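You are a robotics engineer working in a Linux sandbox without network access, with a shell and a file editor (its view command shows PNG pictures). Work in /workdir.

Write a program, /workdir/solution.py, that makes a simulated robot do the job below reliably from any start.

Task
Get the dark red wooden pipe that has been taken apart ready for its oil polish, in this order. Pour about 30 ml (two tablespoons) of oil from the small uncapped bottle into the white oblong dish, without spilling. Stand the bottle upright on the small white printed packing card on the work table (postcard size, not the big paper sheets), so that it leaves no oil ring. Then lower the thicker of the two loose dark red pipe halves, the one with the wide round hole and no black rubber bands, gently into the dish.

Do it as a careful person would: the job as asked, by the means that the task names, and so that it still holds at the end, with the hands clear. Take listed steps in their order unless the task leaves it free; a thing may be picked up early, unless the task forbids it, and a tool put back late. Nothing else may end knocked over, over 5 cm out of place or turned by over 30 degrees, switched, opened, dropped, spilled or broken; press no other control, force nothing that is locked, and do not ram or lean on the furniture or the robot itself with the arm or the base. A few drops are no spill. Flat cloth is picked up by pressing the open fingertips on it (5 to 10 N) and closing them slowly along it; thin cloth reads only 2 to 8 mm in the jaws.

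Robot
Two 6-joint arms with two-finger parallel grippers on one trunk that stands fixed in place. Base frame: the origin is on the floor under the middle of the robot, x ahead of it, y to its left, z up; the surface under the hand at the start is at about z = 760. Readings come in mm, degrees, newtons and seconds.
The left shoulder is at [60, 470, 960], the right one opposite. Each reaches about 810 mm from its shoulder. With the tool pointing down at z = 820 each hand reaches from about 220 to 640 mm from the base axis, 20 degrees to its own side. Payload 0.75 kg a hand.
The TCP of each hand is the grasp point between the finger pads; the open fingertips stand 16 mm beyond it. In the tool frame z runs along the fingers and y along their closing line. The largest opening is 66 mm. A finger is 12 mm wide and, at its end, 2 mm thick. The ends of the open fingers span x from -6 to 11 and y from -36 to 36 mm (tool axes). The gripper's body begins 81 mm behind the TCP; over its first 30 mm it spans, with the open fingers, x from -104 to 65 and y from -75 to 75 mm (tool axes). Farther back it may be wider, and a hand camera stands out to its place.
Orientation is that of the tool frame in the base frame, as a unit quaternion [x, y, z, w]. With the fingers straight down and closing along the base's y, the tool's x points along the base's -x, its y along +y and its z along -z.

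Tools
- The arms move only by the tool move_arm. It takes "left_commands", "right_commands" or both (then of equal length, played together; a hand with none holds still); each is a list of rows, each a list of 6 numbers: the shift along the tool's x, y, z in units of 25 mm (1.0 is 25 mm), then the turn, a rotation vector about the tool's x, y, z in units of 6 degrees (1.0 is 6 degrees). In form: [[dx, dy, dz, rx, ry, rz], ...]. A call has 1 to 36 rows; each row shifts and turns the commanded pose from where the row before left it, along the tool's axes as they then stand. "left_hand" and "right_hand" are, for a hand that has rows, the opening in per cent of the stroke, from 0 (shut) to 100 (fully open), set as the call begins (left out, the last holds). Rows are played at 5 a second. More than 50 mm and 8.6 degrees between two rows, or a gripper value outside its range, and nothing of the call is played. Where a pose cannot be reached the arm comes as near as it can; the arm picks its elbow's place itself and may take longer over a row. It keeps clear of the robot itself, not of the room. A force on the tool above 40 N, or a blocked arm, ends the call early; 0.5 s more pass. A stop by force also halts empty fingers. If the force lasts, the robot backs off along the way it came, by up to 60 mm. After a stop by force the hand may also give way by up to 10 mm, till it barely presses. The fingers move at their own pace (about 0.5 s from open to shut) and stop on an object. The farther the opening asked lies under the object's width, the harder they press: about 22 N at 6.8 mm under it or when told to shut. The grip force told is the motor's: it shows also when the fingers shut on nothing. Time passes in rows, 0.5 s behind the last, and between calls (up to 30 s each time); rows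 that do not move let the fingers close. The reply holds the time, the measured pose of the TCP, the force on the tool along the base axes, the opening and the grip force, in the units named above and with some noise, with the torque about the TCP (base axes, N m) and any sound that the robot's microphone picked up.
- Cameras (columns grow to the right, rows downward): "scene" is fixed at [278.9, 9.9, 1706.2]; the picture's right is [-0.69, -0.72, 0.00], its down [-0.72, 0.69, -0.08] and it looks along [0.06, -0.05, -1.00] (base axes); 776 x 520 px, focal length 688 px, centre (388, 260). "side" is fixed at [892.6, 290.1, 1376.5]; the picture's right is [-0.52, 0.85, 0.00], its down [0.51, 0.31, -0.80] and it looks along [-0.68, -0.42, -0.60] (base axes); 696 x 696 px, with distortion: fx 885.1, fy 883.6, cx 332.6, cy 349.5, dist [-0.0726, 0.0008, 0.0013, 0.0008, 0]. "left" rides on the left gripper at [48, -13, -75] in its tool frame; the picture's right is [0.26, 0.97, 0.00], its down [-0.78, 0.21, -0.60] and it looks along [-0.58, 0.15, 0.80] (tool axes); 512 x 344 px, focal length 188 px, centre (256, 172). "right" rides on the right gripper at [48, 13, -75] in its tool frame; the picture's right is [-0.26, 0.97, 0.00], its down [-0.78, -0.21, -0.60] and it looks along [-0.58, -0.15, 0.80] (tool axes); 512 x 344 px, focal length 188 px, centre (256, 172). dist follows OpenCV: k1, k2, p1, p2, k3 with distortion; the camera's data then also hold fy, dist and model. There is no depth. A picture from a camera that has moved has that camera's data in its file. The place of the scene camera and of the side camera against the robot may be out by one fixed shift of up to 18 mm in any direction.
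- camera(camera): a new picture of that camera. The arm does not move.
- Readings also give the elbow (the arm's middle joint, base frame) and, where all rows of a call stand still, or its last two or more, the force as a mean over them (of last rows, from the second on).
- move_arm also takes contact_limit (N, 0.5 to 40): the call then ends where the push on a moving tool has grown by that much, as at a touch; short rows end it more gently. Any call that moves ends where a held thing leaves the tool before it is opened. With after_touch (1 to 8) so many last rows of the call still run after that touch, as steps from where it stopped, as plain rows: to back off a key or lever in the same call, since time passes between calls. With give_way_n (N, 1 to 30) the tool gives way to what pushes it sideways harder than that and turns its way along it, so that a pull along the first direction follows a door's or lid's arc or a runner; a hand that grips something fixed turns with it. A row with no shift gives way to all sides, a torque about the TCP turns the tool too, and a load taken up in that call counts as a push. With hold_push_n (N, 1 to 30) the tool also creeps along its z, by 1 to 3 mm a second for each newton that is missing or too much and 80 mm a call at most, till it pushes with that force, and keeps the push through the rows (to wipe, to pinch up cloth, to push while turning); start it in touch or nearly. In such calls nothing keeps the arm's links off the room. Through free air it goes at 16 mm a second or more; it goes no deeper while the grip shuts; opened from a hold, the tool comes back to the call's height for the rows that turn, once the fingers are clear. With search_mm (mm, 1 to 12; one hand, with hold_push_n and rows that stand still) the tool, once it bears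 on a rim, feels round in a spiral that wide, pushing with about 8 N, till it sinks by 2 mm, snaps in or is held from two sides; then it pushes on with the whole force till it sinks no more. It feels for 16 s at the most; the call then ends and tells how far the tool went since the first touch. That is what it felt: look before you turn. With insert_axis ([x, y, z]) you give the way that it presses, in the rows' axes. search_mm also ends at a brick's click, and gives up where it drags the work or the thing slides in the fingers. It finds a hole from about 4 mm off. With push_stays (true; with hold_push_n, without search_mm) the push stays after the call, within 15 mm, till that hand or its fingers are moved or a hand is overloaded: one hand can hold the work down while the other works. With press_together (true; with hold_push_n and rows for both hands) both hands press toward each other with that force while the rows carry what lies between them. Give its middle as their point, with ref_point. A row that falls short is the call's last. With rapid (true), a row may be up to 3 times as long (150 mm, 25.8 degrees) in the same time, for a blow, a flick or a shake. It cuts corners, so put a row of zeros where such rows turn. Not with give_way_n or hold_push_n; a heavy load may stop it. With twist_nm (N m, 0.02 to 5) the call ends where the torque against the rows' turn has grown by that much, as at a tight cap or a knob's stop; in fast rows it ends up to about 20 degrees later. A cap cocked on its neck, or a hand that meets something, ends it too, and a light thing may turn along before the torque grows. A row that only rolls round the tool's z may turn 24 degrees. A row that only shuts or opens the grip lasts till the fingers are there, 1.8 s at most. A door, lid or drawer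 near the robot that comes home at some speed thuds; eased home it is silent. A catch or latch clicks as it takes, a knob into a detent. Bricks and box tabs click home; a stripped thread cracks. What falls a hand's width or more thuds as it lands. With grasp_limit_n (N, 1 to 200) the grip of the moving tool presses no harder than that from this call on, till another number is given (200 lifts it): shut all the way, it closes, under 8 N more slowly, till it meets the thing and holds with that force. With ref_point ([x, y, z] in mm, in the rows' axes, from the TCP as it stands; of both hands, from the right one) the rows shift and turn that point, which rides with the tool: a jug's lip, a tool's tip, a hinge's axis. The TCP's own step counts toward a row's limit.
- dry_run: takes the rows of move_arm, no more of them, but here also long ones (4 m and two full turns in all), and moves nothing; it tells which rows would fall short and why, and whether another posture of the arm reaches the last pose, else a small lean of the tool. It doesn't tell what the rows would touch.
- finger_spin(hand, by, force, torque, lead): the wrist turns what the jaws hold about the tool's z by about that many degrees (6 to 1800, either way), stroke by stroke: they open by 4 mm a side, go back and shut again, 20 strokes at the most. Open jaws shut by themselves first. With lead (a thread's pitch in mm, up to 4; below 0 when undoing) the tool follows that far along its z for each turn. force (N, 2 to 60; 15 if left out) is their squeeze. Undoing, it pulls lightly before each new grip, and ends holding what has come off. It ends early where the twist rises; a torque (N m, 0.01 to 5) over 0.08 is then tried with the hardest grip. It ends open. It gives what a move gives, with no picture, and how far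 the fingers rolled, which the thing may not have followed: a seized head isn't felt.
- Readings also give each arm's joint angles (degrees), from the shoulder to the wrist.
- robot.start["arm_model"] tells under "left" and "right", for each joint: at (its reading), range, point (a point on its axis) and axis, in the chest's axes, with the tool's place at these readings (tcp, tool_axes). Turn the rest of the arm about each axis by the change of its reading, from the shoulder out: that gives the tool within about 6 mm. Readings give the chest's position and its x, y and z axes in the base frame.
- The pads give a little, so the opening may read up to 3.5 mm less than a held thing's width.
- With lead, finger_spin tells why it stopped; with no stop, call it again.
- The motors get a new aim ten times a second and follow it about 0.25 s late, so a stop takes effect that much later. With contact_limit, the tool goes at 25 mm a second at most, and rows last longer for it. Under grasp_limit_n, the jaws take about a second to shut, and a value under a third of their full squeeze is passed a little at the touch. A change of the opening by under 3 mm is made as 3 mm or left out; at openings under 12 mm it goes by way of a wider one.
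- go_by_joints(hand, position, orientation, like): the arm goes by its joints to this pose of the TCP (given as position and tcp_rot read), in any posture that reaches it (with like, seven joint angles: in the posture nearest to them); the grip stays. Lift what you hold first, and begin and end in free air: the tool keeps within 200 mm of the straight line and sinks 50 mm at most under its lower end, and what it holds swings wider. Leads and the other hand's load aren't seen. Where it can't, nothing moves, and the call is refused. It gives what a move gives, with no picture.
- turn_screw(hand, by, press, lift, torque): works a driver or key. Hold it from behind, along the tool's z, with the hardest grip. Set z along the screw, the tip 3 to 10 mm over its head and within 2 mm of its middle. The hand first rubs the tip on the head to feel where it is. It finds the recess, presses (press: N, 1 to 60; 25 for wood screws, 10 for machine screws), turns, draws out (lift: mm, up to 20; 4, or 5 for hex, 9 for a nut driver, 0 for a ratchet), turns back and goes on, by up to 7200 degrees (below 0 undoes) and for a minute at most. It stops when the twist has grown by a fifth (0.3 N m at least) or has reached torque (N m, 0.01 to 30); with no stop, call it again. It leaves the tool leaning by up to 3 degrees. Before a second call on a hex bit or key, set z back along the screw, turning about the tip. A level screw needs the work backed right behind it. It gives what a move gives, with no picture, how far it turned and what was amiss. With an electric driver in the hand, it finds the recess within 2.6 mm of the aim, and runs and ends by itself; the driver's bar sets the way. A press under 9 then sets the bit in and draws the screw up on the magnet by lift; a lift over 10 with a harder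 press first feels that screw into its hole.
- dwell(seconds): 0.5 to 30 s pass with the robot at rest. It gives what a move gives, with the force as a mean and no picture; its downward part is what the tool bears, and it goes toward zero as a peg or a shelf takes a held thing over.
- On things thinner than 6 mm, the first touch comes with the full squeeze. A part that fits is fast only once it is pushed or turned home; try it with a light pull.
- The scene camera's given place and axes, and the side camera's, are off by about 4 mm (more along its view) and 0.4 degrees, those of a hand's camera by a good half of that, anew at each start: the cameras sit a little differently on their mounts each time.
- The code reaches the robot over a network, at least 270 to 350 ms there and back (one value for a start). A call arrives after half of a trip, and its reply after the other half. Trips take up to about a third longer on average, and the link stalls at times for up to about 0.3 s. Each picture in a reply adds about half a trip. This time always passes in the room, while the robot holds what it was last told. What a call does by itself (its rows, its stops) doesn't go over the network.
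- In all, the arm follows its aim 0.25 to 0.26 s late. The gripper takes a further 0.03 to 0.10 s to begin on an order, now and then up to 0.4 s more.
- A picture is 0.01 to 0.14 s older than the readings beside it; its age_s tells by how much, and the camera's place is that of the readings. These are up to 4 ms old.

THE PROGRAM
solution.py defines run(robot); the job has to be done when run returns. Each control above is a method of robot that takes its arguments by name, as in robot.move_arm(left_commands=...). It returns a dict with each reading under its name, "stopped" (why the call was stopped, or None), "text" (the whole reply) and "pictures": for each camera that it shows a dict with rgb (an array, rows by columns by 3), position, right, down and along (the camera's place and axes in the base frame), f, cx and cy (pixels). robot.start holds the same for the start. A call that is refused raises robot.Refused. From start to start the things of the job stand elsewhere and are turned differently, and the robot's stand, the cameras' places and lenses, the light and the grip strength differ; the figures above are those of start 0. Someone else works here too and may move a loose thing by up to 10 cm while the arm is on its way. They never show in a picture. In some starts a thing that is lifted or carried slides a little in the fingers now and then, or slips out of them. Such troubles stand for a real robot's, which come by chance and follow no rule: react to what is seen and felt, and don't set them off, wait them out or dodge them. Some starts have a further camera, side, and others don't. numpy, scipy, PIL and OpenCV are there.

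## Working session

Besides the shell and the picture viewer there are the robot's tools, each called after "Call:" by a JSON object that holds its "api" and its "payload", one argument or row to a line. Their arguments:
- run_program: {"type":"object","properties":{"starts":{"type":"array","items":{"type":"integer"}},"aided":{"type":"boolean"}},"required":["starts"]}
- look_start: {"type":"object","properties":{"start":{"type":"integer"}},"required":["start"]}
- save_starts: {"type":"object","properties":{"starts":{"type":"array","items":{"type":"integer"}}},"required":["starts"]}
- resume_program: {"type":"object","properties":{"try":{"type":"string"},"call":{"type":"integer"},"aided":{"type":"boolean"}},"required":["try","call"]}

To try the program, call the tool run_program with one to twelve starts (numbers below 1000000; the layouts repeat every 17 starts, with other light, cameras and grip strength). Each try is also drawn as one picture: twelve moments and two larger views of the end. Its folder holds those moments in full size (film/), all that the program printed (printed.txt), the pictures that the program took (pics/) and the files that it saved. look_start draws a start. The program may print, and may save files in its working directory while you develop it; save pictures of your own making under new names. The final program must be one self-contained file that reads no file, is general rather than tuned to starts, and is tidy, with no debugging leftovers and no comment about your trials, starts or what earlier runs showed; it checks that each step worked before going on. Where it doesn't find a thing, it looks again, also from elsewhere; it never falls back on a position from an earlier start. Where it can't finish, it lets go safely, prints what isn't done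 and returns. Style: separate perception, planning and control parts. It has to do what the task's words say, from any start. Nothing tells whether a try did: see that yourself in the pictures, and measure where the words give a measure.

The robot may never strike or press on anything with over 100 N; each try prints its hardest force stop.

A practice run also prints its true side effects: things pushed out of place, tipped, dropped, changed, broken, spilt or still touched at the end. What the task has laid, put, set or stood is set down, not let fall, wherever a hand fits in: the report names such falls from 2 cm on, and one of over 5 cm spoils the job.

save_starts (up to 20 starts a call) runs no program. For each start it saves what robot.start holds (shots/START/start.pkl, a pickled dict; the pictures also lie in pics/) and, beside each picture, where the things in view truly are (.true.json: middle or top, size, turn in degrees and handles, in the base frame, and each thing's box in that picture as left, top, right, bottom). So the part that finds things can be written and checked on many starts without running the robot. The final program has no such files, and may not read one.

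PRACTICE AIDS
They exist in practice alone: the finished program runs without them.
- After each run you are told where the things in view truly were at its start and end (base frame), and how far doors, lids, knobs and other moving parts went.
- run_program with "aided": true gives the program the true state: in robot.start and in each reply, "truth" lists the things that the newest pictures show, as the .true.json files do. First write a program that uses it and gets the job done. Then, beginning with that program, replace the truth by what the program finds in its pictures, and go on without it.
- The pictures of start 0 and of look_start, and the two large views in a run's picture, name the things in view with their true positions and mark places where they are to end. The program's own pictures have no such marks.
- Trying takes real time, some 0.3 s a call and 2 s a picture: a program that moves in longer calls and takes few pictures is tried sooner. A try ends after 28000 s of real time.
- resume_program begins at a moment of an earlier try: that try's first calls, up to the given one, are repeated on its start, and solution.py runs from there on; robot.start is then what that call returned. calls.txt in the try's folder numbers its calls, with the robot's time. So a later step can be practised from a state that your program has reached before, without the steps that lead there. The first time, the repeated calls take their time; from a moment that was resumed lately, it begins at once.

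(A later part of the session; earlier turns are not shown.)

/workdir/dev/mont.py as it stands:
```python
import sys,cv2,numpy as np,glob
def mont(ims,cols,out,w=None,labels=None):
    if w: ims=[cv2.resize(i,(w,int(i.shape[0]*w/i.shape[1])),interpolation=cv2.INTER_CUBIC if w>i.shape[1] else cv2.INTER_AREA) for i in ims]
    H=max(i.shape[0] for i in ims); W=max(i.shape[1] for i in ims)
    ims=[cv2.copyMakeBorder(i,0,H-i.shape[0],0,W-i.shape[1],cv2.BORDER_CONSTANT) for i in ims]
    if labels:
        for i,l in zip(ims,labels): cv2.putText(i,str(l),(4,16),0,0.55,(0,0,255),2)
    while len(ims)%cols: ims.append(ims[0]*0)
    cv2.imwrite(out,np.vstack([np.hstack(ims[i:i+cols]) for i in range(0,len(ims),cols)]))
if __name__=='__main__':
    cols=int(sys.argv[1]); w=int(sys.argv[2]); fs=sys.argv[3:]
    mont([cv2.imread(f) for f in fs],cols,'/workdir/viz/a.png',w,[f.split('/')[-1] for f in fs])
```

Call:
{"api": "run_program", "payload": {
  "starts": [0,5,15],
  "aided": true
}}

```text
start 0: the program ran to its end; ended at 90 s after 49 calls; force stops 0; side effects: none; picture: runs/004_start0/film.png
truly, at the start (base frame, mm): bottle of mineral oil middle [369.0, -146.0, 821.0], turned -111.0 degrees; oblong dish middle [494.0, 74.0, 768.0], turned 97.0 degrees; packing card middle [477.0, -131.0, 761.0], turned -72.0 degrees; padauk pipe bowl middle [360.0, 40.0, 777.0], turned -90.0 degrees; lid middle [540.0, -300.0, 767.0], turned -90.0 degrees; blue polishing cloth middle [445.0, 46.0, 772.0], its own corners [[476.0, 28.0, 767.0], [462.0, 75.0, 770.0], [417.0, 62.0, 764.0], [427.0, 15.0, 767.0]], 95% lying open; padauk pipe stem middle [468.0, 106.0, 775.0], turned -90.0 degrees; pat of beeswax middle [497.0, 157.0, 768.0], turned 59.0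 degrees; paper towel middle [715.0, -15.0, 760.0], its own corners [[575.0, 235.0, 761.0], [575.0, -265.0, 762.0], [855.0, -265.0, 763.0], [855.0, 235.0, 760.0]], 100% lying open; lid middle [735.0, -325.0, 780.0], turned -78.0 degrees; tin of paste wax middle [735.0, -325.0, 770.0], turned -78.0 degrees
truly, at the end (base frame, mm): bottle of mineral oil middle [369.0, -146.0, 821.0], turned -111.0 degrees; oblong dish middle [494.0, 74.0, 768.0], turned 97.0 degrees; packing card middle [477.0, -131.0, 761.0], turned -72.0 degrees; padauk pipe bowl middle [360.0, 40.0, 777.0], turned -90.0 degrees; blue polishing cloth middle [445.0, 46.0, 772.0], its own corners [[476.0, 28.0, 767.0], [462.0, 75.0, 770.0], [417.0, 62.0, 764.0], [427.0, 15.0, 767.0]], 95% lying open; padauk pipe stem middle [468.0, 106.0, 775.0], turned -90.0 degrees; pat of beeswax middle [497.0, 157.0, 768.0], turned 59.0 degrees; rubber ring middle [680.0, 170.0, 785.0]; bloodwood pipe stem middle [679.0, 187.0, 794.0], turned -27.0 degrees; bloodwood pipe bowl middle [679.0, 187.0, 778.0], turned -27.0 degrees; paper towel middle [715.0, -15.0, 760.0], its own corners [[575.0, 235.0, 761.0], [575.0, -265.0, 762.0], [855.0, -265.0, 763.0], [855.0, 235.0, 760.0]], 100% lying open; lid middle [540.0, -300.0, 767.0], turned -90.0 degrees; rubber ring middle [740.0, 147.0, 785.0]; walnut pipe stem middle [741.0, 163.0, 795.0], turned -35.0 degrees; walnut pipe bowl middle [741.0, 163.0, 779.0], turned -35.0 degrees; rubber ring middle [759.0, -64.0, 762.0]
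oached as far as the arm can: row 21 (row 21: joint 6 at its end (1 is at the shoulder); short by 2.0 mm and 3.0 degrees)']
R t=41.7 right p=[422.1 -43.2 972.1] err=[-41.9 -67.2  32.1] rot=[ 29.4  42.4 -23.6] F=[-19.5, -11.4, -0.9] w=66.1 g=0.2 q=[33.1, 61.6, 0.0, 22.9, 57.7, 108.9, 37.9] 
R t=44.6 right p=[386.2 -90.  975.4] err=[-47.8 -64.   15.4] rot=[ 28.1  44.2 -24.2] F=[19.0, 11.6, -1.7] w=66.1 g=0.0 q=[31.5, 35.1, 0.0, 69.0, 50.2, 91.3, 51.4] 
park t=49.8 right p=[ 176.8 -428.6 1019. ] err=[-153.2  -28.6  -41. ] rot=[ 30.3  43.3 -23.7] F=[11.7, -1.2, -1.8] w=66.1 g=0.0 q=[-18.7, -18.4, 0.0, 132.5, 24.6, 112.5, 6.4] 
L t=54.1 left p=[434.7  73.5 962.5] err=[ 0.7 -0.5  2.5] rot=[-0.3  0.1  0.1] F=[-20.7, 22.0, -7.8] w=66.1 g=0.1 q=[46.5, 42.2, 0.0, 43.9, 0.3, 93.7, 46.5] 
L t=57.6 left p=[433.6 132.5 946.2] err=[ -0.4  -1.5 -13.8] rot=[0.9 1.5 0.3] F=[18.1, -18.4, 2.3] w=66.1 g=0.0 q=[42.0, 32.5, 0.0, 64.2, 0.3, 85.0, -7.8] 
L t=60.2 left p=[464.5  94.3 902.8] err=[0.5 0.3 2.8] rot=[-0.4 -0.1  0.2] F=[-19.9, 19.3, -3.1] w=66.1 g=0.1 q=[42.8, 44.4, 0.0, 51.3, 0.3, 84.1, -7.1] 
L t=63.0 left p=[433.6 151.  989.4] err=[ -0.4  -3.  -10.6] rot=[0.7 1.4 0. ] F=[15.6, -14.2, 2.0] w=66.1 g=0.1 q=[38.8, 14.8, 0.0, 86.0, 4.7, 61.1, -12.7] 
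L t=65.8 left p=[472.4  76.6 951.8] err=[-1.6  2.6  1.8] rot=[0.2 0.4 0. ] F=[-14.0, 12.6, 0.0] w=66.1 g=0.1 q=[42.3, 25.5, 0.0, 79.9, 5.6, 45.4, -10.7] 
L t=69.2 left p=[464.4  74.2 902.1] err=[0.4 0.2 2.1] rot=[-0.3  0.   0.2] F=[-16.7, 19.1, -2.7] w=66.1 g=0.0 q=[46.4, 40.9, 0.0, 58.5, -5.9, 72.5, 37.9] 
L t=71.6 left p=[433.5  73.9 963.4] err=[-0.5 -0.1  3.4] rot=[-0.1 -0.1 -0. ] F=[-20.5, 22.3, -7.1] w=66.1 g=0.1 q=[46.7, 41.9, 0.0, 44.3, 0.1, 93.6, 46.7] 
B t=74.3 left p=[381.2  38.5 875.6] err=[ 1.2 -1.5 -1.4] rot=[0.2 0.2 0. ] F=[7.0, -11.3, 3.4] w=66.1 g=0.0 q=[53.3, 42.4, 0.0, 60.3, 0.1, 77.6, 53.2] 
B t=76.5 left p=[381.9  36.8 844.3] err=[ 1.9 -3.2  7.3] rot=[-0.5 -0.2 -0. ] F=[3.9, -3.6, 6.2] w=66.1 g=0.0 q=[53.4, 44.1, 0.0, 63.3, 0.1, 72.0, 53.3] 
B t=80.0 left p=[359.5  41.8 822.3] err=[ -0.5   1.8 -14.7] rot=[1.3 1.  0.5] F=[9.3, -14.1, -6.8] w=66.1 g=0.2 q=[55.6, 34.8, 0.0, 86.4, -2.1, 45.5, 7.4] 
B t=83.2 left p=[356.9  42.  826.5] err=[ -3.1   2.  -10.5] rot=[ 1.1  0.8 -0.1] F=[0.7, -1.6, -4.6] w=66.1 g=0.1 q=[50.5, 34.0, 0.0, 88.1, 17.9, 45.0, -50.8] 
B t=89.3 left p=[359.2  38.5 840.3] err=[-0.8 -1.5  3.3] rot=[-0.4 -0.5 -0.1] F=[-10.7, 16.5, 0.6] w=66.1 g=0.1 q=[57.2, 41.7, 0.0, 68.7, -5.4, 69.7, 99.0]

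start 5: the program ran to its end; ended at 88 s after 49 calls; force stops 0; side effects: none; picture: runs/004_start5/film.png
truly, at the start (base frame, mm): bottle of mineral oil middle [345.0, -150.0, 821.0], turned -90.0 degrees; oblong dish middle [435.0, 60.0, 768.0], turned -90.0 degrees; packing card middle [465.0, -160.0, 761.0], turned -90.0 degrees; padauk pipe bowl middle [310.0, 40.0, 777.0], turned -90.0 degrees; blue polishing cloth middle [487.0, 82.0, 772.0], its own corners [[458.0, 103.0, 767.0], [467.0, 55.0, 770.0], [513.0, 63.0, 764.0], [508.0, 111.0, 767.0]], 94% lying open; padauk pipe stem middle [457.0, 25.0, 775.0], turned 84.0 degrees; pat of beeswax middle [422.0, -22.0, 768.0], turned -127.0 degrees; bloodwood pipe stem middle [629.0, 187.0, 794.0], turned -27.0 degrees; rubber ring middle [630.0, 170.0, 785.0]; bloodwood pipe bowl middle [629.0, 187.0, 778.0], turned -27.0 degrees; lid middle [490.0, -300.0, 767.0], turned -90.0 degrees; walnut pipe stem middle [691.0, 163.0, 795.0], turned -35.0 degrees; rubber ring middle [690.0, 147.0, 785.0]; walnut pipe bowl middle [691.0, 163.0, 779.0], turned -35.0 degrees; order list middle [706.0, 218.0, 761.0], its own corners [[560.0, 317.0, 760.0], [574.0, 102.0, 761.0], [852.0, 119.0, 760.0], [838.0, 335.0, 760.0]], 100% lying open; maple pipe stem middle [736.0, 144.0, 794.0], turned -28.0 degrees
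truly, at the end (base frame, mm): bottle of mineral oil middle [345.0, -150.0, 821.0], turned -90.0 degrees; oblong dish middle [435.0, 60.0, 768.0], turned -90.0 degrees; packing card middle [465.0, -160.0, 761.0], turned -90.0 degrees; padauk pipe bowl middle [310.0, 40.0, 777.0], turned -90.0 degrees; pat of beeswax middle [422.0, -22.0, 768.0], turned -127.0 degrees; padauk pipe stem middle [457.0, 25.0, 775.0], turned 84.0 degrees; blue polishing cloth middle [487.0, 82.0, 772.0], its own corners [[458.0, 103.0, 767.0], [467.0, 55.0, 770.0], [513.0, 63.0, 764.0], [508.0, 111.0, 767.0]], 94% lying open; paper towel middle [665.0, -15.0, 760.0], its own corners [[525.0, 235.0, 761.0], [525.0, -265.0, 762.0], [805.0, -265.0, 763.0], [805.0, 235.0, 760.0]], 100% lying open; rubber ring middle [630.0, 170.0, 785.0]; bloodwood pipe stem middle [629.0, 187.0, 794.0], turned -27.0 degrees; bloodwood pipe bowl middle [629.0, 187.0, 778.0], turned -27.0 degrees; rubber ring middle [709.0, -64.0, 762.0]; lid middle [490.0, -300.0, 767.0], turned -90.0 degrees; rubber ring middle [690.0, 147.0, 785.0]; walnut pipe stem middle [691.0, 163.0, 795.0], turned -35.0 degrees; walnut pipe bowl middle [691.0, 163.0, 779.0], turned -35.0 degrees
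6.2 -18.2 942.1] err=[ 51.2  21.8 -17.9] rot=[  0.8 -63.5  90.2] F=[7.2, 14.0, -8.2] w=66.0 g=0.0 q=[51.2, 21.4, 0.0, 101.9, 121.6, -0.9, -170.0] ['right hand out of reach, approached as far as the arm can: row 6 (row 6: joint 6 at its end (1 is at the shoulder); short by 12.0 mm and 5.0 degrees)']
park t=45.9 right p=[429.  -19.9 945.1] err=[  99.   380.1 -114.9] rot=[  0.7 -63.9  90.2] F=[8.3, 13.1, -7.5] w=66.0 g=0.1 q=[50.8, 21.1, 0.0, 102.0, 121.7, -0.5, -170.5] ['right hand out of reach, approached as far as the arm can: row 1 (row 1: joint 6 at its end (1 is at the shoulder); short by 20.0 mm and 0.0 degrees)']
L t=50.4 left p=[374.5  62.4 963.6] err=[-0.5  2.4  3.6] rot=[-0.2 -0.1 -0.1] F=[-14.7, 20.9, -6.2] w=66.0 g=0.1 q=[52.3, 33.3, 0.0, 59.5, 0.0, 87.0, 52.2] 
L t=54.1 left p=[375.3 120.1 950.8] err=[ 0.3  0.1 -9.2] rot=[1.2 0.7 0.1] F=[14.7, -17.4, 2.2] w=66.0 g=0.0 q=[48.1, 25.0, 0.0, 75.8, -0.2, 80.5, -1.8] 
L t=56.8 left p=[403.4  83.5 904.7] err=[-1.6  3.5  4.7] rot=[ 0.2 -0.2  0.1] F=[-14.7, 17.4, -1.3] w=66.0 g=0.0 q=[48.5, 35.9, 0.0, 66.4, -0.2, 77.8, -1.5] 
L t=59.7 left p=[376.6 138.4 992.6] err=[ 1.6 -1.6 -7.4] rot=[ 1.   0.9 -0.2] F=[12.1, -13.4, 3.8] w=66.0 g=0.0 q=[45.7, 8.3, 0.0, 94.4, 1.7, 58.7, -5.2] 
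L t=62.6 left p=[414.6  64.7 952.2] err=[-0.4  4.7  2.2] rot=[0.2 0.2 0.2] F=[-11.0, 13.0, -0.4] w=66.0 g=0.0 q=[48.6, 19.3, 0.0, 89.7, 0.8, 41.2, -1.7] 
L t=66.2 left p=[405.6  61.4 904.3] err=[0.6 1.4 4.3] rot=[ 0.  -0.5 -0.1] F=[-13.2, 18.3, -2.5] w=66.0 g=0.0 q=[52.4, 34.0, 0.0, 70.4, -7.7, 68.0, 44.7] 
L t=68.6 left p=[374.9  62.2 961. ] err=[-0.1  2.2  1. ] rot=[ 0.3 -0.2 -0.3] F=[-12.6, 16.0, -7.0] w=66.0 g=0.0 q=[52.5, 33.8, 0.0, 59.0, -0.4, 87.4, 52.2] 
B t=71.3 left p=[335.5  40.5 887.4] err=[ 5.5  0.5 10.4] rot=[-0.7 -0.8  0.2] F=[3.6, -1.8, 7.3] w=66.0 g=0.0 q=[57.5, 34.6, 0.0, 72.0, -0.3, 72.4, 57.7] 
B t=73.5 left p=[334.9  40.2 849.9] err=[ 4.9  0.2 12.9] rot=[-0.8 -1.   0.1] F=[2.1, -0.9, 10.1] w=66.0 g=0.1 q=[57.5, 37.1, 0.0, 75.2, -0.4, 66.5, 57.7] 
B t=77.2 left p=[312.1  43.6 825.9] err=[  2.1   3.6 -11.1] rot=[1.6 0.5 0.8] F=[10.7, -16.6, -4.7] w=66.0 g=0.2 q=[60.7, 30.2, 0.0, 94.1, -4.9, 42.7, 14.6] 
B t=80.6 left p=[309.   41.9 827.9] err=[-1.   1.9 -9.1] rot=[ 1.   0.1 -0.1] F=[3.2, -6.4, -6.6] w=66.0 g=0.0 q=[55.5, 29.1, 0.0, 96.9, 16.9, 39.5, -46.3] 
B t=86.9 left p=[309.1  39.9 841.7] err=[-0.9 -0.1  4.7] rot=[-0.1 -0.5 -0.4] F=[-8.7, 13.7, 1.1] w=66.0 g=0.1 q=[62.0, 36.5, 0.0, 78.1, -5.7, 66.2, 104.0]

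start 15: the program ran to its end; ended at 89 s after 49 calls; force stops 0; side effects: none; picture: runs/004_start15/film.png
truly, at the start (base frame, mm): bottle of mineral oil middle [328.0, -99.0, 821.0], turned 62.0 degrees; oblong dish middle [426.0, 106.0, 768.0], turned -87.0 degrees; packing card middle [439.0, -102.0, 761.0], turned 100.0 degrees; padauk pipe bowl middle [302.0, 130.0, 777.0], turned 68.0 degrees; blue polishing cloth middle [477.0, 131.0, 772.0], its own corners [[447.0, 150.0, 767.0], [458.0, 103.0, 770.0], [503.0, 112.0, 764.0], [497.0, 160.0, 767.0]], 94% lying open; padauk pipe stem middle [449.0, 72.0, 775.0], turned 86.0 degrees; pat of beeswax middle [417.0, 24.0, 768.0], turned -125.0 degrees; bloodwood pipe stem middle [629.0, 237.0, 794.0], turned -27.0 degrees; bloodwood pipe bowl middle [629.0, 237.0, 778.0], turned -27.0 degrees; lid middle [490.0, -250.0, 767.0], turned -90.0 degrees; walnut pipe stem middle [691.0, 213.0, 795.0], turned -35.0 degrees; walnut pipe bowl middle [691.0, 213.0, 779.0], turned -35.0 degrees; paper towel middle [665.0, 35.0, 760.0], its own corners [[525.0, 285.0, 761.0], [525.0, -215.0, 762.0], [805.0, -215.0, 763.0], [805.0, 285.0, 760.0]], 100% lying open; order list middle [706.0, 268.0, 761.0], its own corners [[560.0, 367.0, 760.0], [574.0, 152.0, 761.0], [852.0, 169.0, 760.0], [838.0, 385.0, 760.0]], 100% lying open; maple pipe stem middle [736.0, 194.0, 794.0], turned -28.0 degrees; rubber ring middle [736.0, 177.0, 785.0]
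truly, at the end (base frame, mm): bottle of mineral oil middle [328.0, -99.0, 821.0], turned 62.0 degrees; oblong dish middle [426.0, 106.0, 768.0], turned -87.0 degrees; packing card middle [439.0, -102.0, 761.0], turned 100.0 degrees; padauk pipe bowl middle [302.0, 130.0, 777.0], turned 68.0 degrees; pat of beeswax middle [417.0, 24.0, 768.0], turned -125.0 degrees; padauk pipe stem middle [449.0, 72.0, 775.0], turned 86.0 degrees; blue polishing cloth middle [477.0, 131.0, 772.0], its own corners [[447.0, 150.0, 767.0], [458.0, 103.0, 770.0], [503.0, 112.0, 764.0], [497.0, 160.0, 767.0]], 94% lying open; rubber ring middle [630.0, 220.0, 785.0]; bloodwood pipe stem middle [629.0, 237.0, 794.0], turned -27.0 degrees; bloodwood pipe bowl middle [629.0, 237.0, 778.0], turned -27.0 degrees; paper towel middle [665.0, 35.0, 760.0], its own corners [[525.0, 285.0, 761.0], [525.0, -215.0, 762.0], [805.0, -215.0, 763.0], [805.0, 285.0, 760.0]], 100% lying open; rubber ring middle [690.0, 197.0, 785.0]; left eye shield of the buffer middle [802.0, -400.0, 954.0], turned to -0.0 degrees (shut 0.0, open 95.0); walnut pipe stem middle [691.0, 213.0, 795.0], turned -35.0 degrees; walnut pipe bowl middle [691.0, 213.0, 779.0], turned -35.0 degrees; lid middle [490.0, -250.0, 767.0], turned -90.0 degrees
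truly, parts that move: left eye shield of the buffer turns from 0 (shut) to 95 (open) degrees: -0 at the start, -0 to -0 on the way, -0 at the end
 t=41.9 right p=[359.1  -8.2 987.3] err=[-36.9 -64.2  47.3] rot=[ -7.8 -16.6  28. ] F=[2.3, 4.7, 1.6] w=66.1 g=0.1 q=[63.0, 54.8, 0.0, 16.9, -17.8, 112.4, -0.1] ['right hand out of reach, approached as far as the arm can: row 18 (row 18: the arm is stretched; short by 1.0 mm and 4.0 degrees)']
R t=44.8 right p=[349.4 -66.  994.6] err=[-16.6 -72.   34.6] rot=[ -8.9 -15.1  28.4] F=[0.1, -0.2, -6.8] w=66.1 g=0.1 q=[61.1, 25.1, 0.0, 68.9, -17.1, 82.4, 34.2] 
park t=50.0 right p=[ 465.4 -437.1 1173.5] err=[135.4 -37.1 113.5] rot=[ -6.5 -17.   27.6] F=[-15.6, -1.2, -13.5] w=66.1 g=0.1 q=[6.7, 1.2, 0.0, 68.3, -4.2, 93.1, -22.1] 
L t=54.0 left p=[365.8 108.6 963.1] err=[-0.2  2.6  3.1] rot=[-0.1 -0.1  0.2] F=[-13.1, 15.6, -4.5] w=66.1 g=0.1 q=[49.8, 24.1, 0.0, 74.9, 0.0, 81.0, 49.9] 
L t=57.5 left p=[367.7 165.8 951.4] err=[ 1.7 -0.2 -8.6] rot=[1.1 0.9 0.2] F=[14.5, -13.9, 0.2] w=66.1 g=0.0 q=[44.7, 17.6, 0.0, 87.2, -0.1, 76.7, -5.1] 
L t=59.9 left p=[394.5 128.8 904.2] err=[-1.5  2.8  4.2] rot=[ 0.2  0.1 -0.1] F=[-11.9, 13.0, -0.8] w=66.1 g=0.1 q=[45.6, 28.0, 0.0, 80.1, -0.1, 72.2, -4.5] 
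L t=62.6 left p=[366.3 186.3 993.2] err=[ 0.3  0.3 -6.8] rot=[ 0.9  0.8 -0.1] F=[11.8, -11.8, 2.1] w=66.1 g=0.1 q=[41.5, 0.9, 0.0, 104.0, 3.2, 56.6, -10.1] 
L t=65.4 left p=[404.6 110.2 953.9] err=[-1.4  4.2  3.9] rot=[0.2 0.4 0.2] F=[-9.5, 11.0, -0.6] w=66.1 g=0.0 q=[45.3, 12.3, 0.0, 99.8, 3.8, 38.5, -7.0] 
L t=68.7 left p=[395.8 108.1 904. ] err=[-0.2  2.1  4. ] rot=[ 0.  -0.4 -0. ] F=[-10.8, 13.8, -1.8] w=66.1 g=0.1 q=[49.8, 25.8, 0.0, 84.4, -7.5, 62.1, 42.8] 
L t=71.0 left p=[365.6 108.7 947.6] err=[ -0.4   2.7 -12.4] rot=[ 1.5  0.9 -0.1] F=[-3.0, 3.0, -7.7] w=66.1 g=0.0 q=[49.9, 26.0, 0.0, 74.9, -0.3, 80.9, 49.8] 
B t=73.6 left p=[321.5 131.2 867.1] err=[-0.5  1.2 -9.9] rot=[1.3 0.7 0. ] F=[13.0, -13.7, -2.8] w=66.1 g=0.1 q=[52.5, 22.9, 0.0, 96.4, -0.3, 62.3, 52.6] 
B t=75.7 left p=[323.8 127.9 845.4] err=[ 1.8 -2.1  8.4] rot=[-0.3 -0.6 -0. ] F=[2.4, -2.0, 6.6] w=66.1 g=0.1 q=[52.5, 24.4, 0.0, 98.7, -0.3, 56.2, 52.6] 
B t=79.2 left p=[302.8 132.6 830.3] err=[ 0.8  2.6 -6.7] rot=[1.2 0.5 0. ] F=[6.8, -11.3, -6.7] w=66.1 g=0.1 q=[55.0, 17.7, 0.0, 115.0, -2.8, 33.6, 7.1] 
B t=82.3 left p=[300.2 132.3 834. ] err=[-1.8  2.3 -3. ] rot=[0.5 0.4 0.1] F=[-4.7, 2.9, -3.4] w=66.1 g=0.1 q=[48.3, 17.2, 0.0, 116.3, 23.7, 34.3, -60.0] 
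B t=88.5 left p=[302.7 131.6 841.3] err=[0.7 1.6 4.3] rot=[-0.1 -0.4 -0.4] F=[-8.4, 13.1, 0.9] w=66.1 g=0.1 q=[56.9, 23.0, 0.0, 102.1, -6.4, 55.4, 100.2]
```

```bash
cd /workdir/runs/004_start0/pics; ls *.png | tr '\n' ' '; python3 /workdir/dev/mont.py 3 512 $(ls *_right.png | grep -v ^000 | head -9) $(ls *_left.png | tail -6); grep "^R " ../printed.txt | cut -c1-200 | head -9
```

```text
000_left.png 000_right.png 000_scene.png 000_side.png 002_scene.png 004_right.png 007_right.png 009_right.png 011_right.png 014_right.png 016_right.png 019_right.png 021_right.png 024_right.png 027_right.png 029_right.png 033_left.png 036_left.png 038_left.png 041_left.png 043_left.png 046_left.png 048_left.png 051_left.png 053_left.png 056_left.png 058_left.png 061_left.png R t=8.6 right p=[430.9 -35.8 969.9] err=[-3.1 -9.8  9.9] rot=[ 0.6 -0.5  0.1] F=[-5.4, -7.4, -0.6] w=66.1 g=0.0 q=[49.5, 57.1, 0.0, 14.2, 0.0, 108.0, 49.4] ['right hand out of reach, approached as far
R t=12.2 right p=[430.2 -36.5 943.8] err=[ -3.8 -10.5 -16.2] rot=[-1.5  1.3 -0.1] F=[11.0, 13.4, -2.0] w=66.1 g=0.1 q=[49.5, 58.8, 0.0, 16.0, 0.0, 107.2, -0.4] 
R t=13.7 right p=[430.2 -36.5 942.4] err=[-33.8 -70.5  22.4] rot=[-1.4  1.4 -0.1] F=[12.7, 15.4, -1.6] w=66.1 g=0.2 q=[49.5, 58.3, 0.0, 17.2, 0.0, 106.5, -0.4] ['right hand out of reach, approached as
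R t=16.7 right p=[ 400.7 -133.5 1030.6] err=[-33.3 -67.5  30.6] rot=[-0.9  1.2  0.2] F=[12.1, 13.6, 3.8] w=66.1 g=0.1 q=[43.7, 11.2, 0.0, 83.2, 2.4, 67.3, -6.9] 
R t=19.9 right p=[460.6   3.2 995.6] err=[-33.4 -70.8  45.6] rot=[-0.2 -0.   0.2] F=[-14.9, -17.9, -4.5] w=66.1 g=0.1 q=[49.7, 34.9, 0.0, 55.8, 0.1, 59.5, -0.5] 
R t=22.6 right p=[ 400.5  -74.3 1010.6] err=[-33.5 -68.3  30.6] rot=[-1.2  1.   0.3] F=[9.4, 14.8, 0.5] w=66.1 g=0.0 q=[49.0, 7.8, 0.0, 100.4, 1.8, 28.5, -2.5] 
R t=26.4 right p=[ 400.6  -74.2 1011.6] err=[-33.4 -68.2  31.6] rot=[-0.6  0.7  0. ] F=[9.5, 10.3, 1.1] w=66.1 g=0.1 q=[48.9, 7.6, 0.0, 100.7, 2.0, 27.6, 57.5] 
R t=29.7 right p=[432.8 -15.7 978.6] err=[-31.2 -69.7  48.6] rot=[ 0.2 -0.3 -0.4] F=[1.2, -0.1, 5.4] w=66.1 g=0.1 q=[48.9, 19.1, 0.0, 103.7, 146.9, 9.6, -59.8] 
R t=35.3 right p=[429.7 -16.  973.1] err=[-34.3 -70.   43.1] rot=[ 29.2  43.2 -23.7] F=[-4.4, -5.0, 1.3] w=66.1 g=0.2 q=[48.6, 19.3, 0.0, 104.0, 138.6, 10.1, -174.6] ['right hand out of reach, approac
```

View /workdir/viz/a.png

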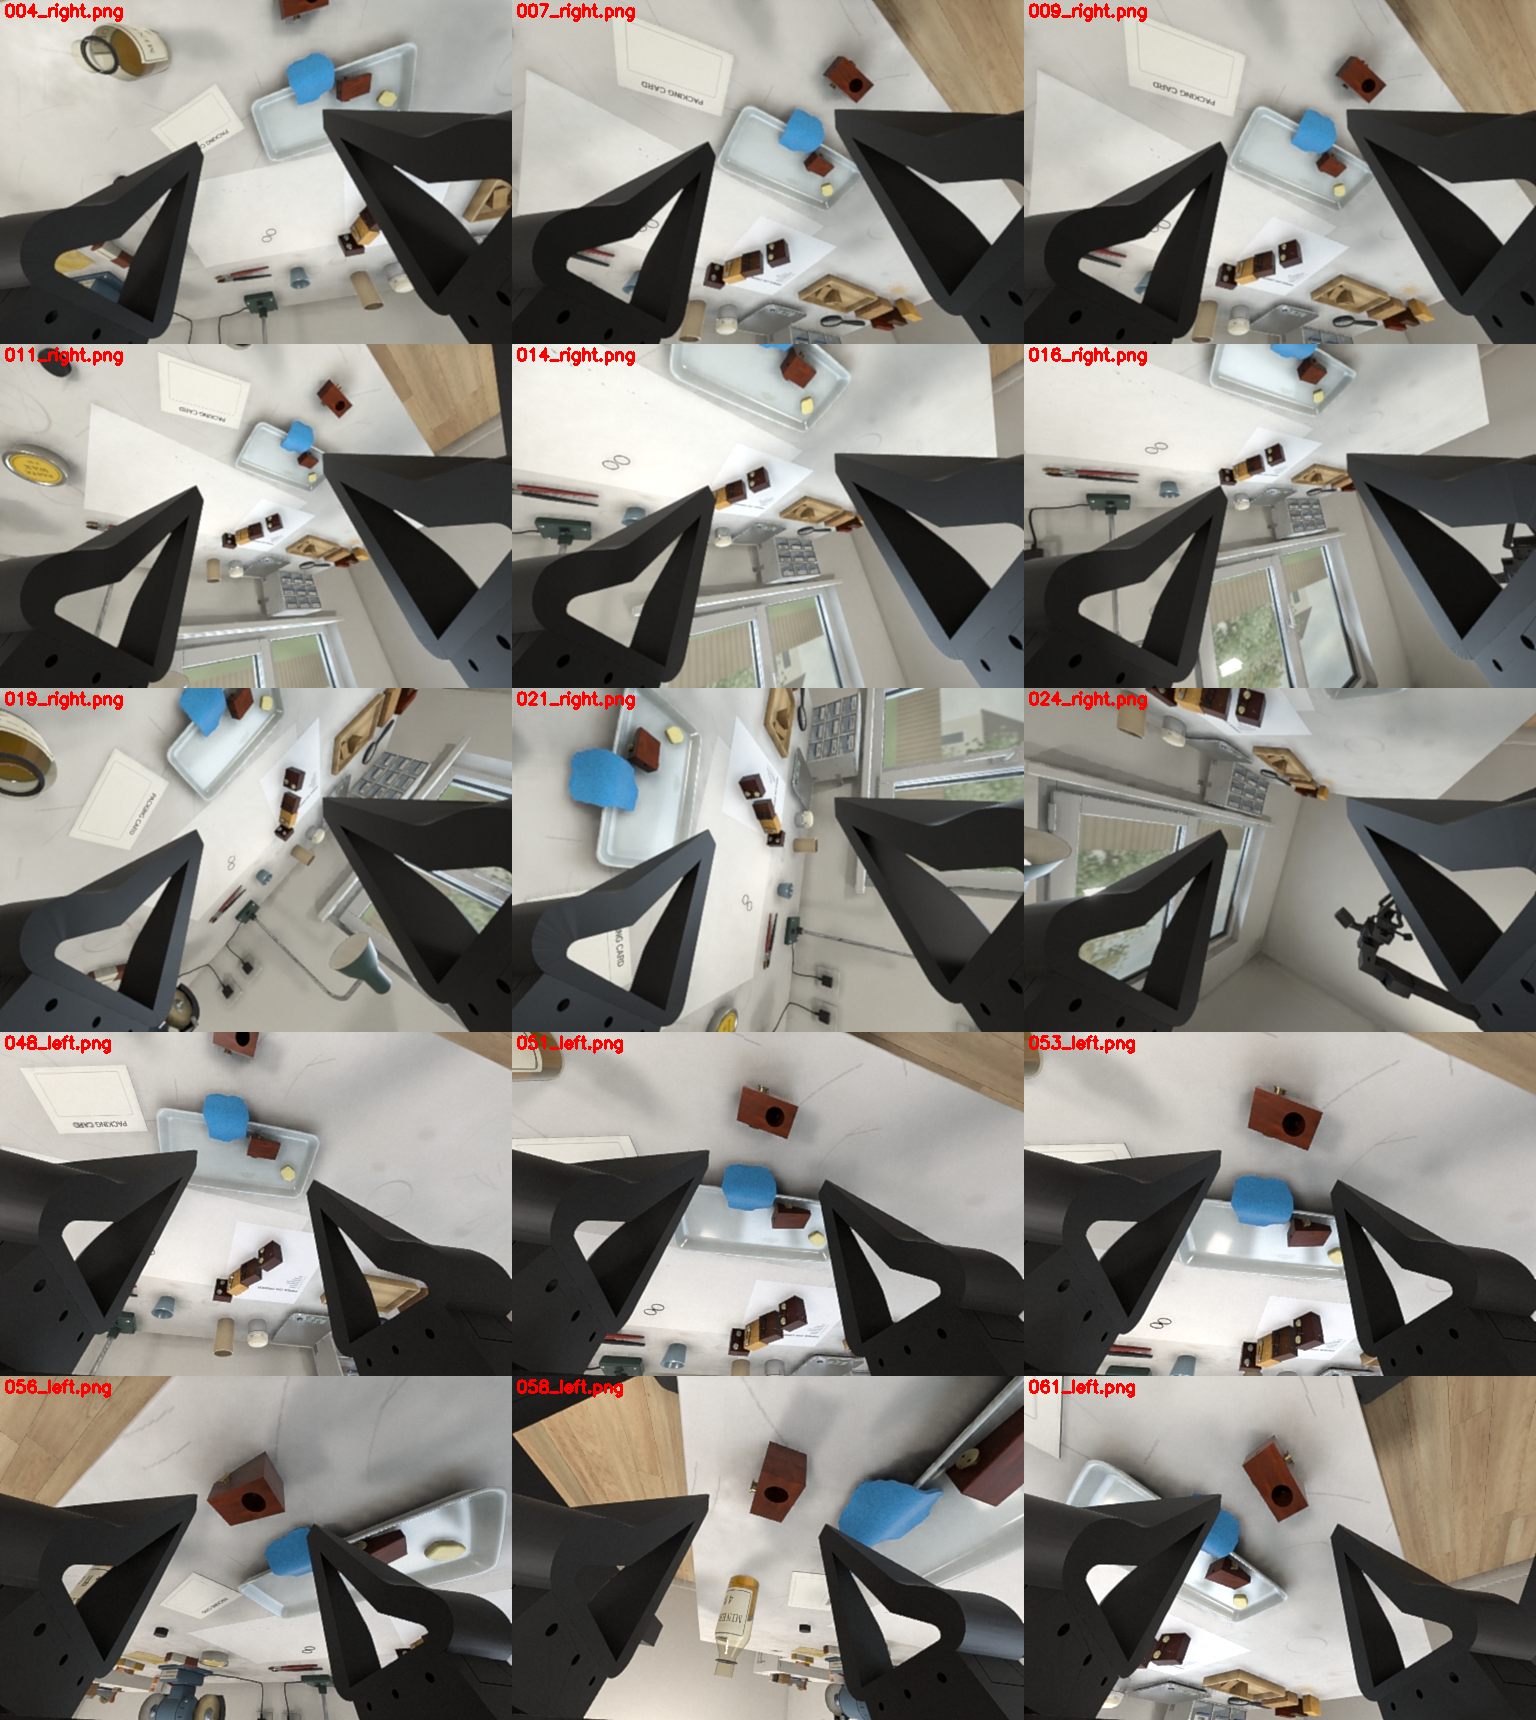

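```bash
cd /workdir; cat > dev/crop.py <<'EOF'
import cv2,numpy as np,sys
sys.path.insert(0,'/workdir/dev')
from mont import mont
def crop(f,cx,cy,w,h,z):
    im=cv2.imread(f); c=cv2.getRectSubPix(im,(w,h),(cx,cy))
    return cv2.resize(c,None,fx=z,fy=z,interpolation=cv2.INTER_CUBIC)
EOF
python3 -c "
import sys; sys.path.insert(0,'dev')
from crop import *
P='runs/004_start0/pics/'
ims=[crop(P+'053_left.png',262,88,96,96,4),crop(P+'056_left.png',246,112,96,96,4),crop(P+'058_left.png',266,105,96,96,4),crop(P+'061_left.png',252,103,96,96,4),
crop('runs/003_start0/pics/009_side.png',396,486,64,64,6),crop('runs/003_start0/pics/012_right.png',414,54,64,64,6)]
import json
for s in (9,1,11,6,16,4):
    t=json.load(open(f'shots/{s}/pics/000_side.true.json'))
    b=[th for th in t['things'] if th['name']=='padauk pipe bowl'][0]['box']
    ims.append(crop(f'shots/{s}/pics/000_side.png',(b[0]+b[2])/2,(b[1]+b[3])/2,77,77,5)[:384,:384])
ims=[np.clip(255*(i/255.)**0.6,0,255).astype(np.uint8) for i in ims]
mont(ims,4,'viz/a.png')
"
```

```text
(no output)
```

View /workdir/viz/a.png

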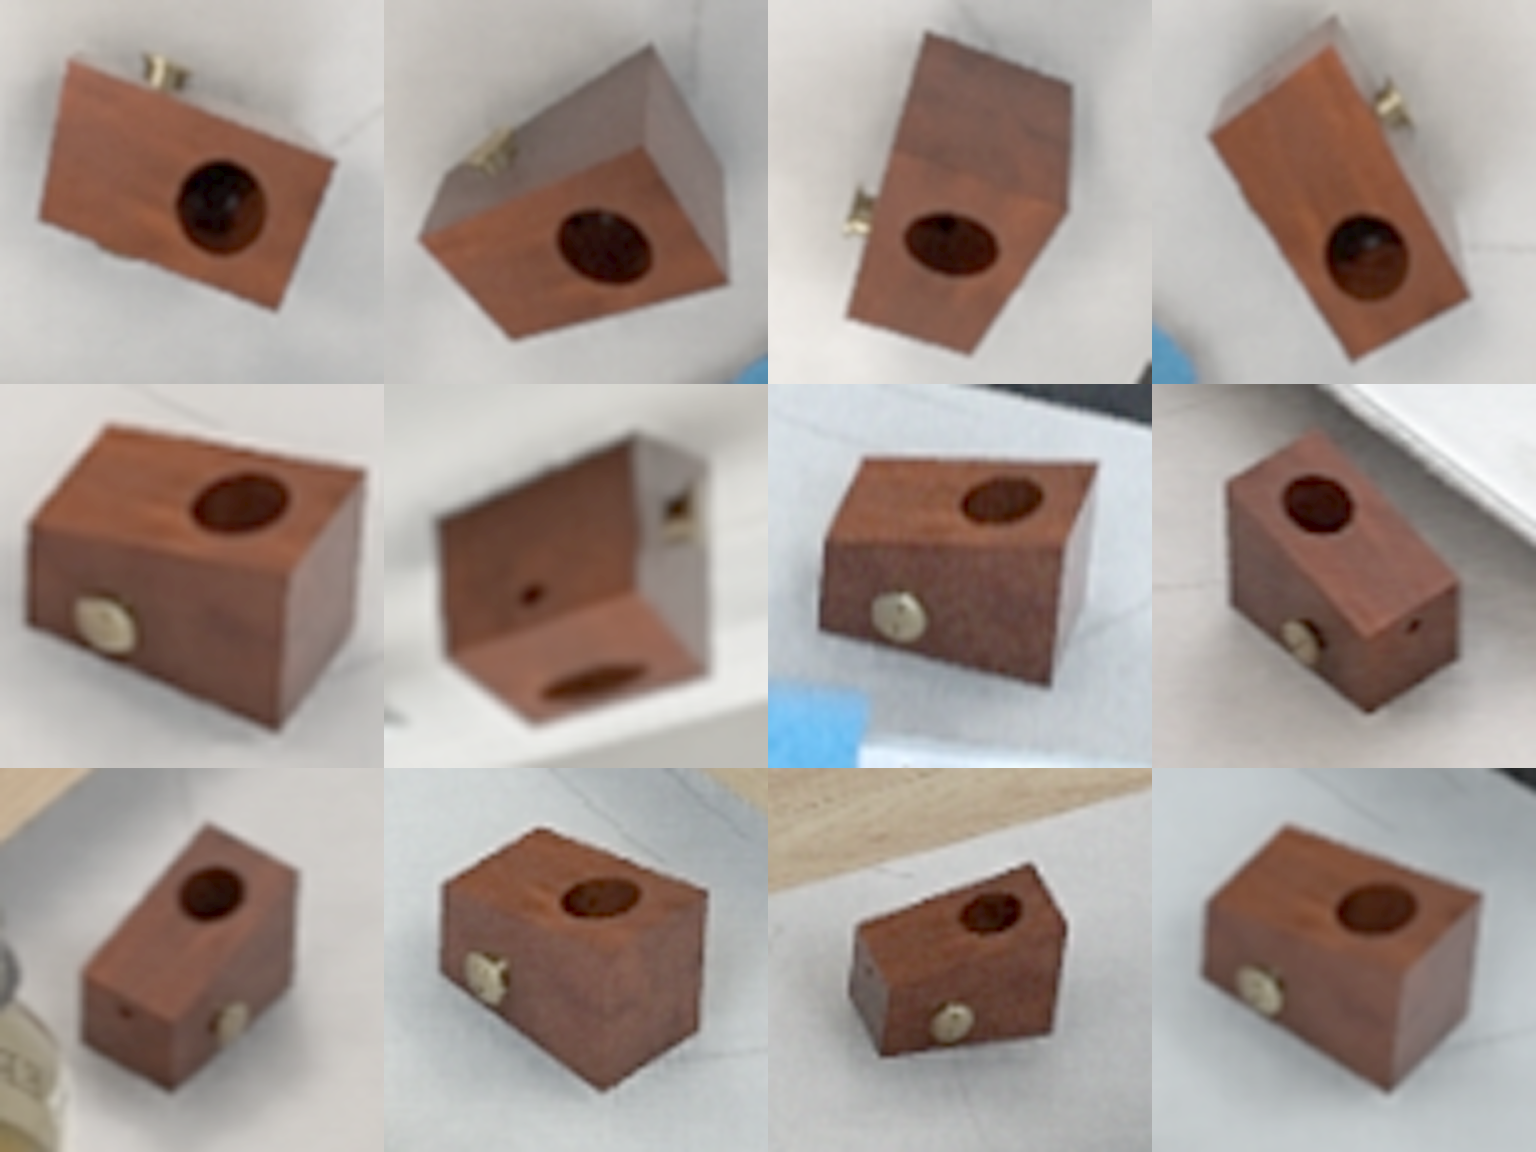

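```bash
cd /workdir; cat > dev/geo.py <<'EOF'
import numpy as np, cv2, pickle, json
from scipy.spatial.transform import Rotation as Rot
class Cam:
    def __init__(s,p):
        s.rgb=p['rgb']; s.c=np.array(p['position'],float)
        s.R=Rot.from_matrix(np.column_stack([p['right'],p['down'],p['along']])).as_matrix()
        s.f=p['f']; s.fy=p.get('fy',p['f']); s.cx=p['cx']; s.cy=p['cy']; s.dist=p.get('dist')
    def proj(s,P):
        X=(np.asarray(P,float)-s.c)@s.R
        x=X[...,0]/X[...,2]; y=X[...,1]/X[...,2]
        if s.dist is not None:
            k1,k2,p1,p2,k3=s.dist; r2=x*x+y*y; g=1+k1*r2+k2*r2**2+k3*r2**3
            x,y=x*g+2*p1*x*y+p2*(r2+2*x*x),y*g+p1*(r2+2*y*y)+2*p2*x*y
        return np.stack([s.cx+s.f*x-.5,s.cy+s.fy*y-.5],-1)
    def ortho(s,cx,cy,yaw,z,w,h,res):
        u,v=np.meshgrid((np.arange(int(w/res))+.5)*res-w/2,(np.arange(int(h/res))+.5)*res-h/2)
        c,n=np.cos(np.radians(yaw)),np.sin(np.radians(yaw))
        uv=s.proj(np.stack([cx+c*u+n*v,cy+n*u-c*v,u*0+z],-1)).astype(np.float32)
        return cv2.remap(s.rgb,uv[...,0],uv[...,1],cv2.INTER_CUBIC)
def shot(s,c):
    d=pickle.load(open(f'/workdir/shots/{s}/start.pkl','rb'))
    t=json.load(open(f'/workdir/shots/{s}/pics/000_{c}.true.json'))['things']
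    return d['pictures'].get(c),{x['name']:x for x in t}
EOF
python3 -c "
import sys; sys.path.insert(0,'dev')
from geo import *; from mont import mont
ims=[]
for s,c in [(0,'scene'),(2,'scene'),(3,'scene'),(7,'scene'),(9,'side'),(12,'scene')]:
    p,t=shot(s,c); C=Cam(p); d=t['oblong dish']; k=t['packing card']
    a=C.ortho(*d['centre'][:2],d['yaw'],777,300,170,0.6); b=C.ortho(*k['centre'][:2],k['yaw'],761,170,170,0.6)
    ims.append(np.hstack([a,b])[:,:,::-1].copy())
L=pickle.load(open('runs/004_start0/log.pkl','rb'))
cs=[l for l in L if l[0]=='cam']
print(cs[1][4][:3])
for i in (2,12):
    C=Cam(cs[i][3]); a=C.ortho(494,74,97,777,300,170,0.6); b=C.ortho(477,-131,-72,761,170,170,0.6)
    ims.append(np.hstack([a,b])[:,:,::-1].copy())
mont(ims,2,'viz/a.png')
"
```

```text
[{'name': 'bottle of mineral oil', 'centre': [369.0, -146.0, 821.0], 'size': [46.0, 46.0, 123.0], 'yaw': -111.0, 'tilt': 0, 'foot_top_z': [760.0, 883.0]}, {'name': 'oblong dish', 'centre': [494.0, 74.0, 768.0], 'size': [224.0, 110.0, 17.0], 'yaw': 97.0, 'tilt': 0, 'foot_top_z': [760.0, 777.0]}, {'name': 'packing card', 'centre': [477.0, -131.0, 761.0], 'size': [127.0, 76.0, 2.0], 'yaw': -72.0, 'tilt': 0, 'foot_top_z': [760.0, 761.0]}]
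```

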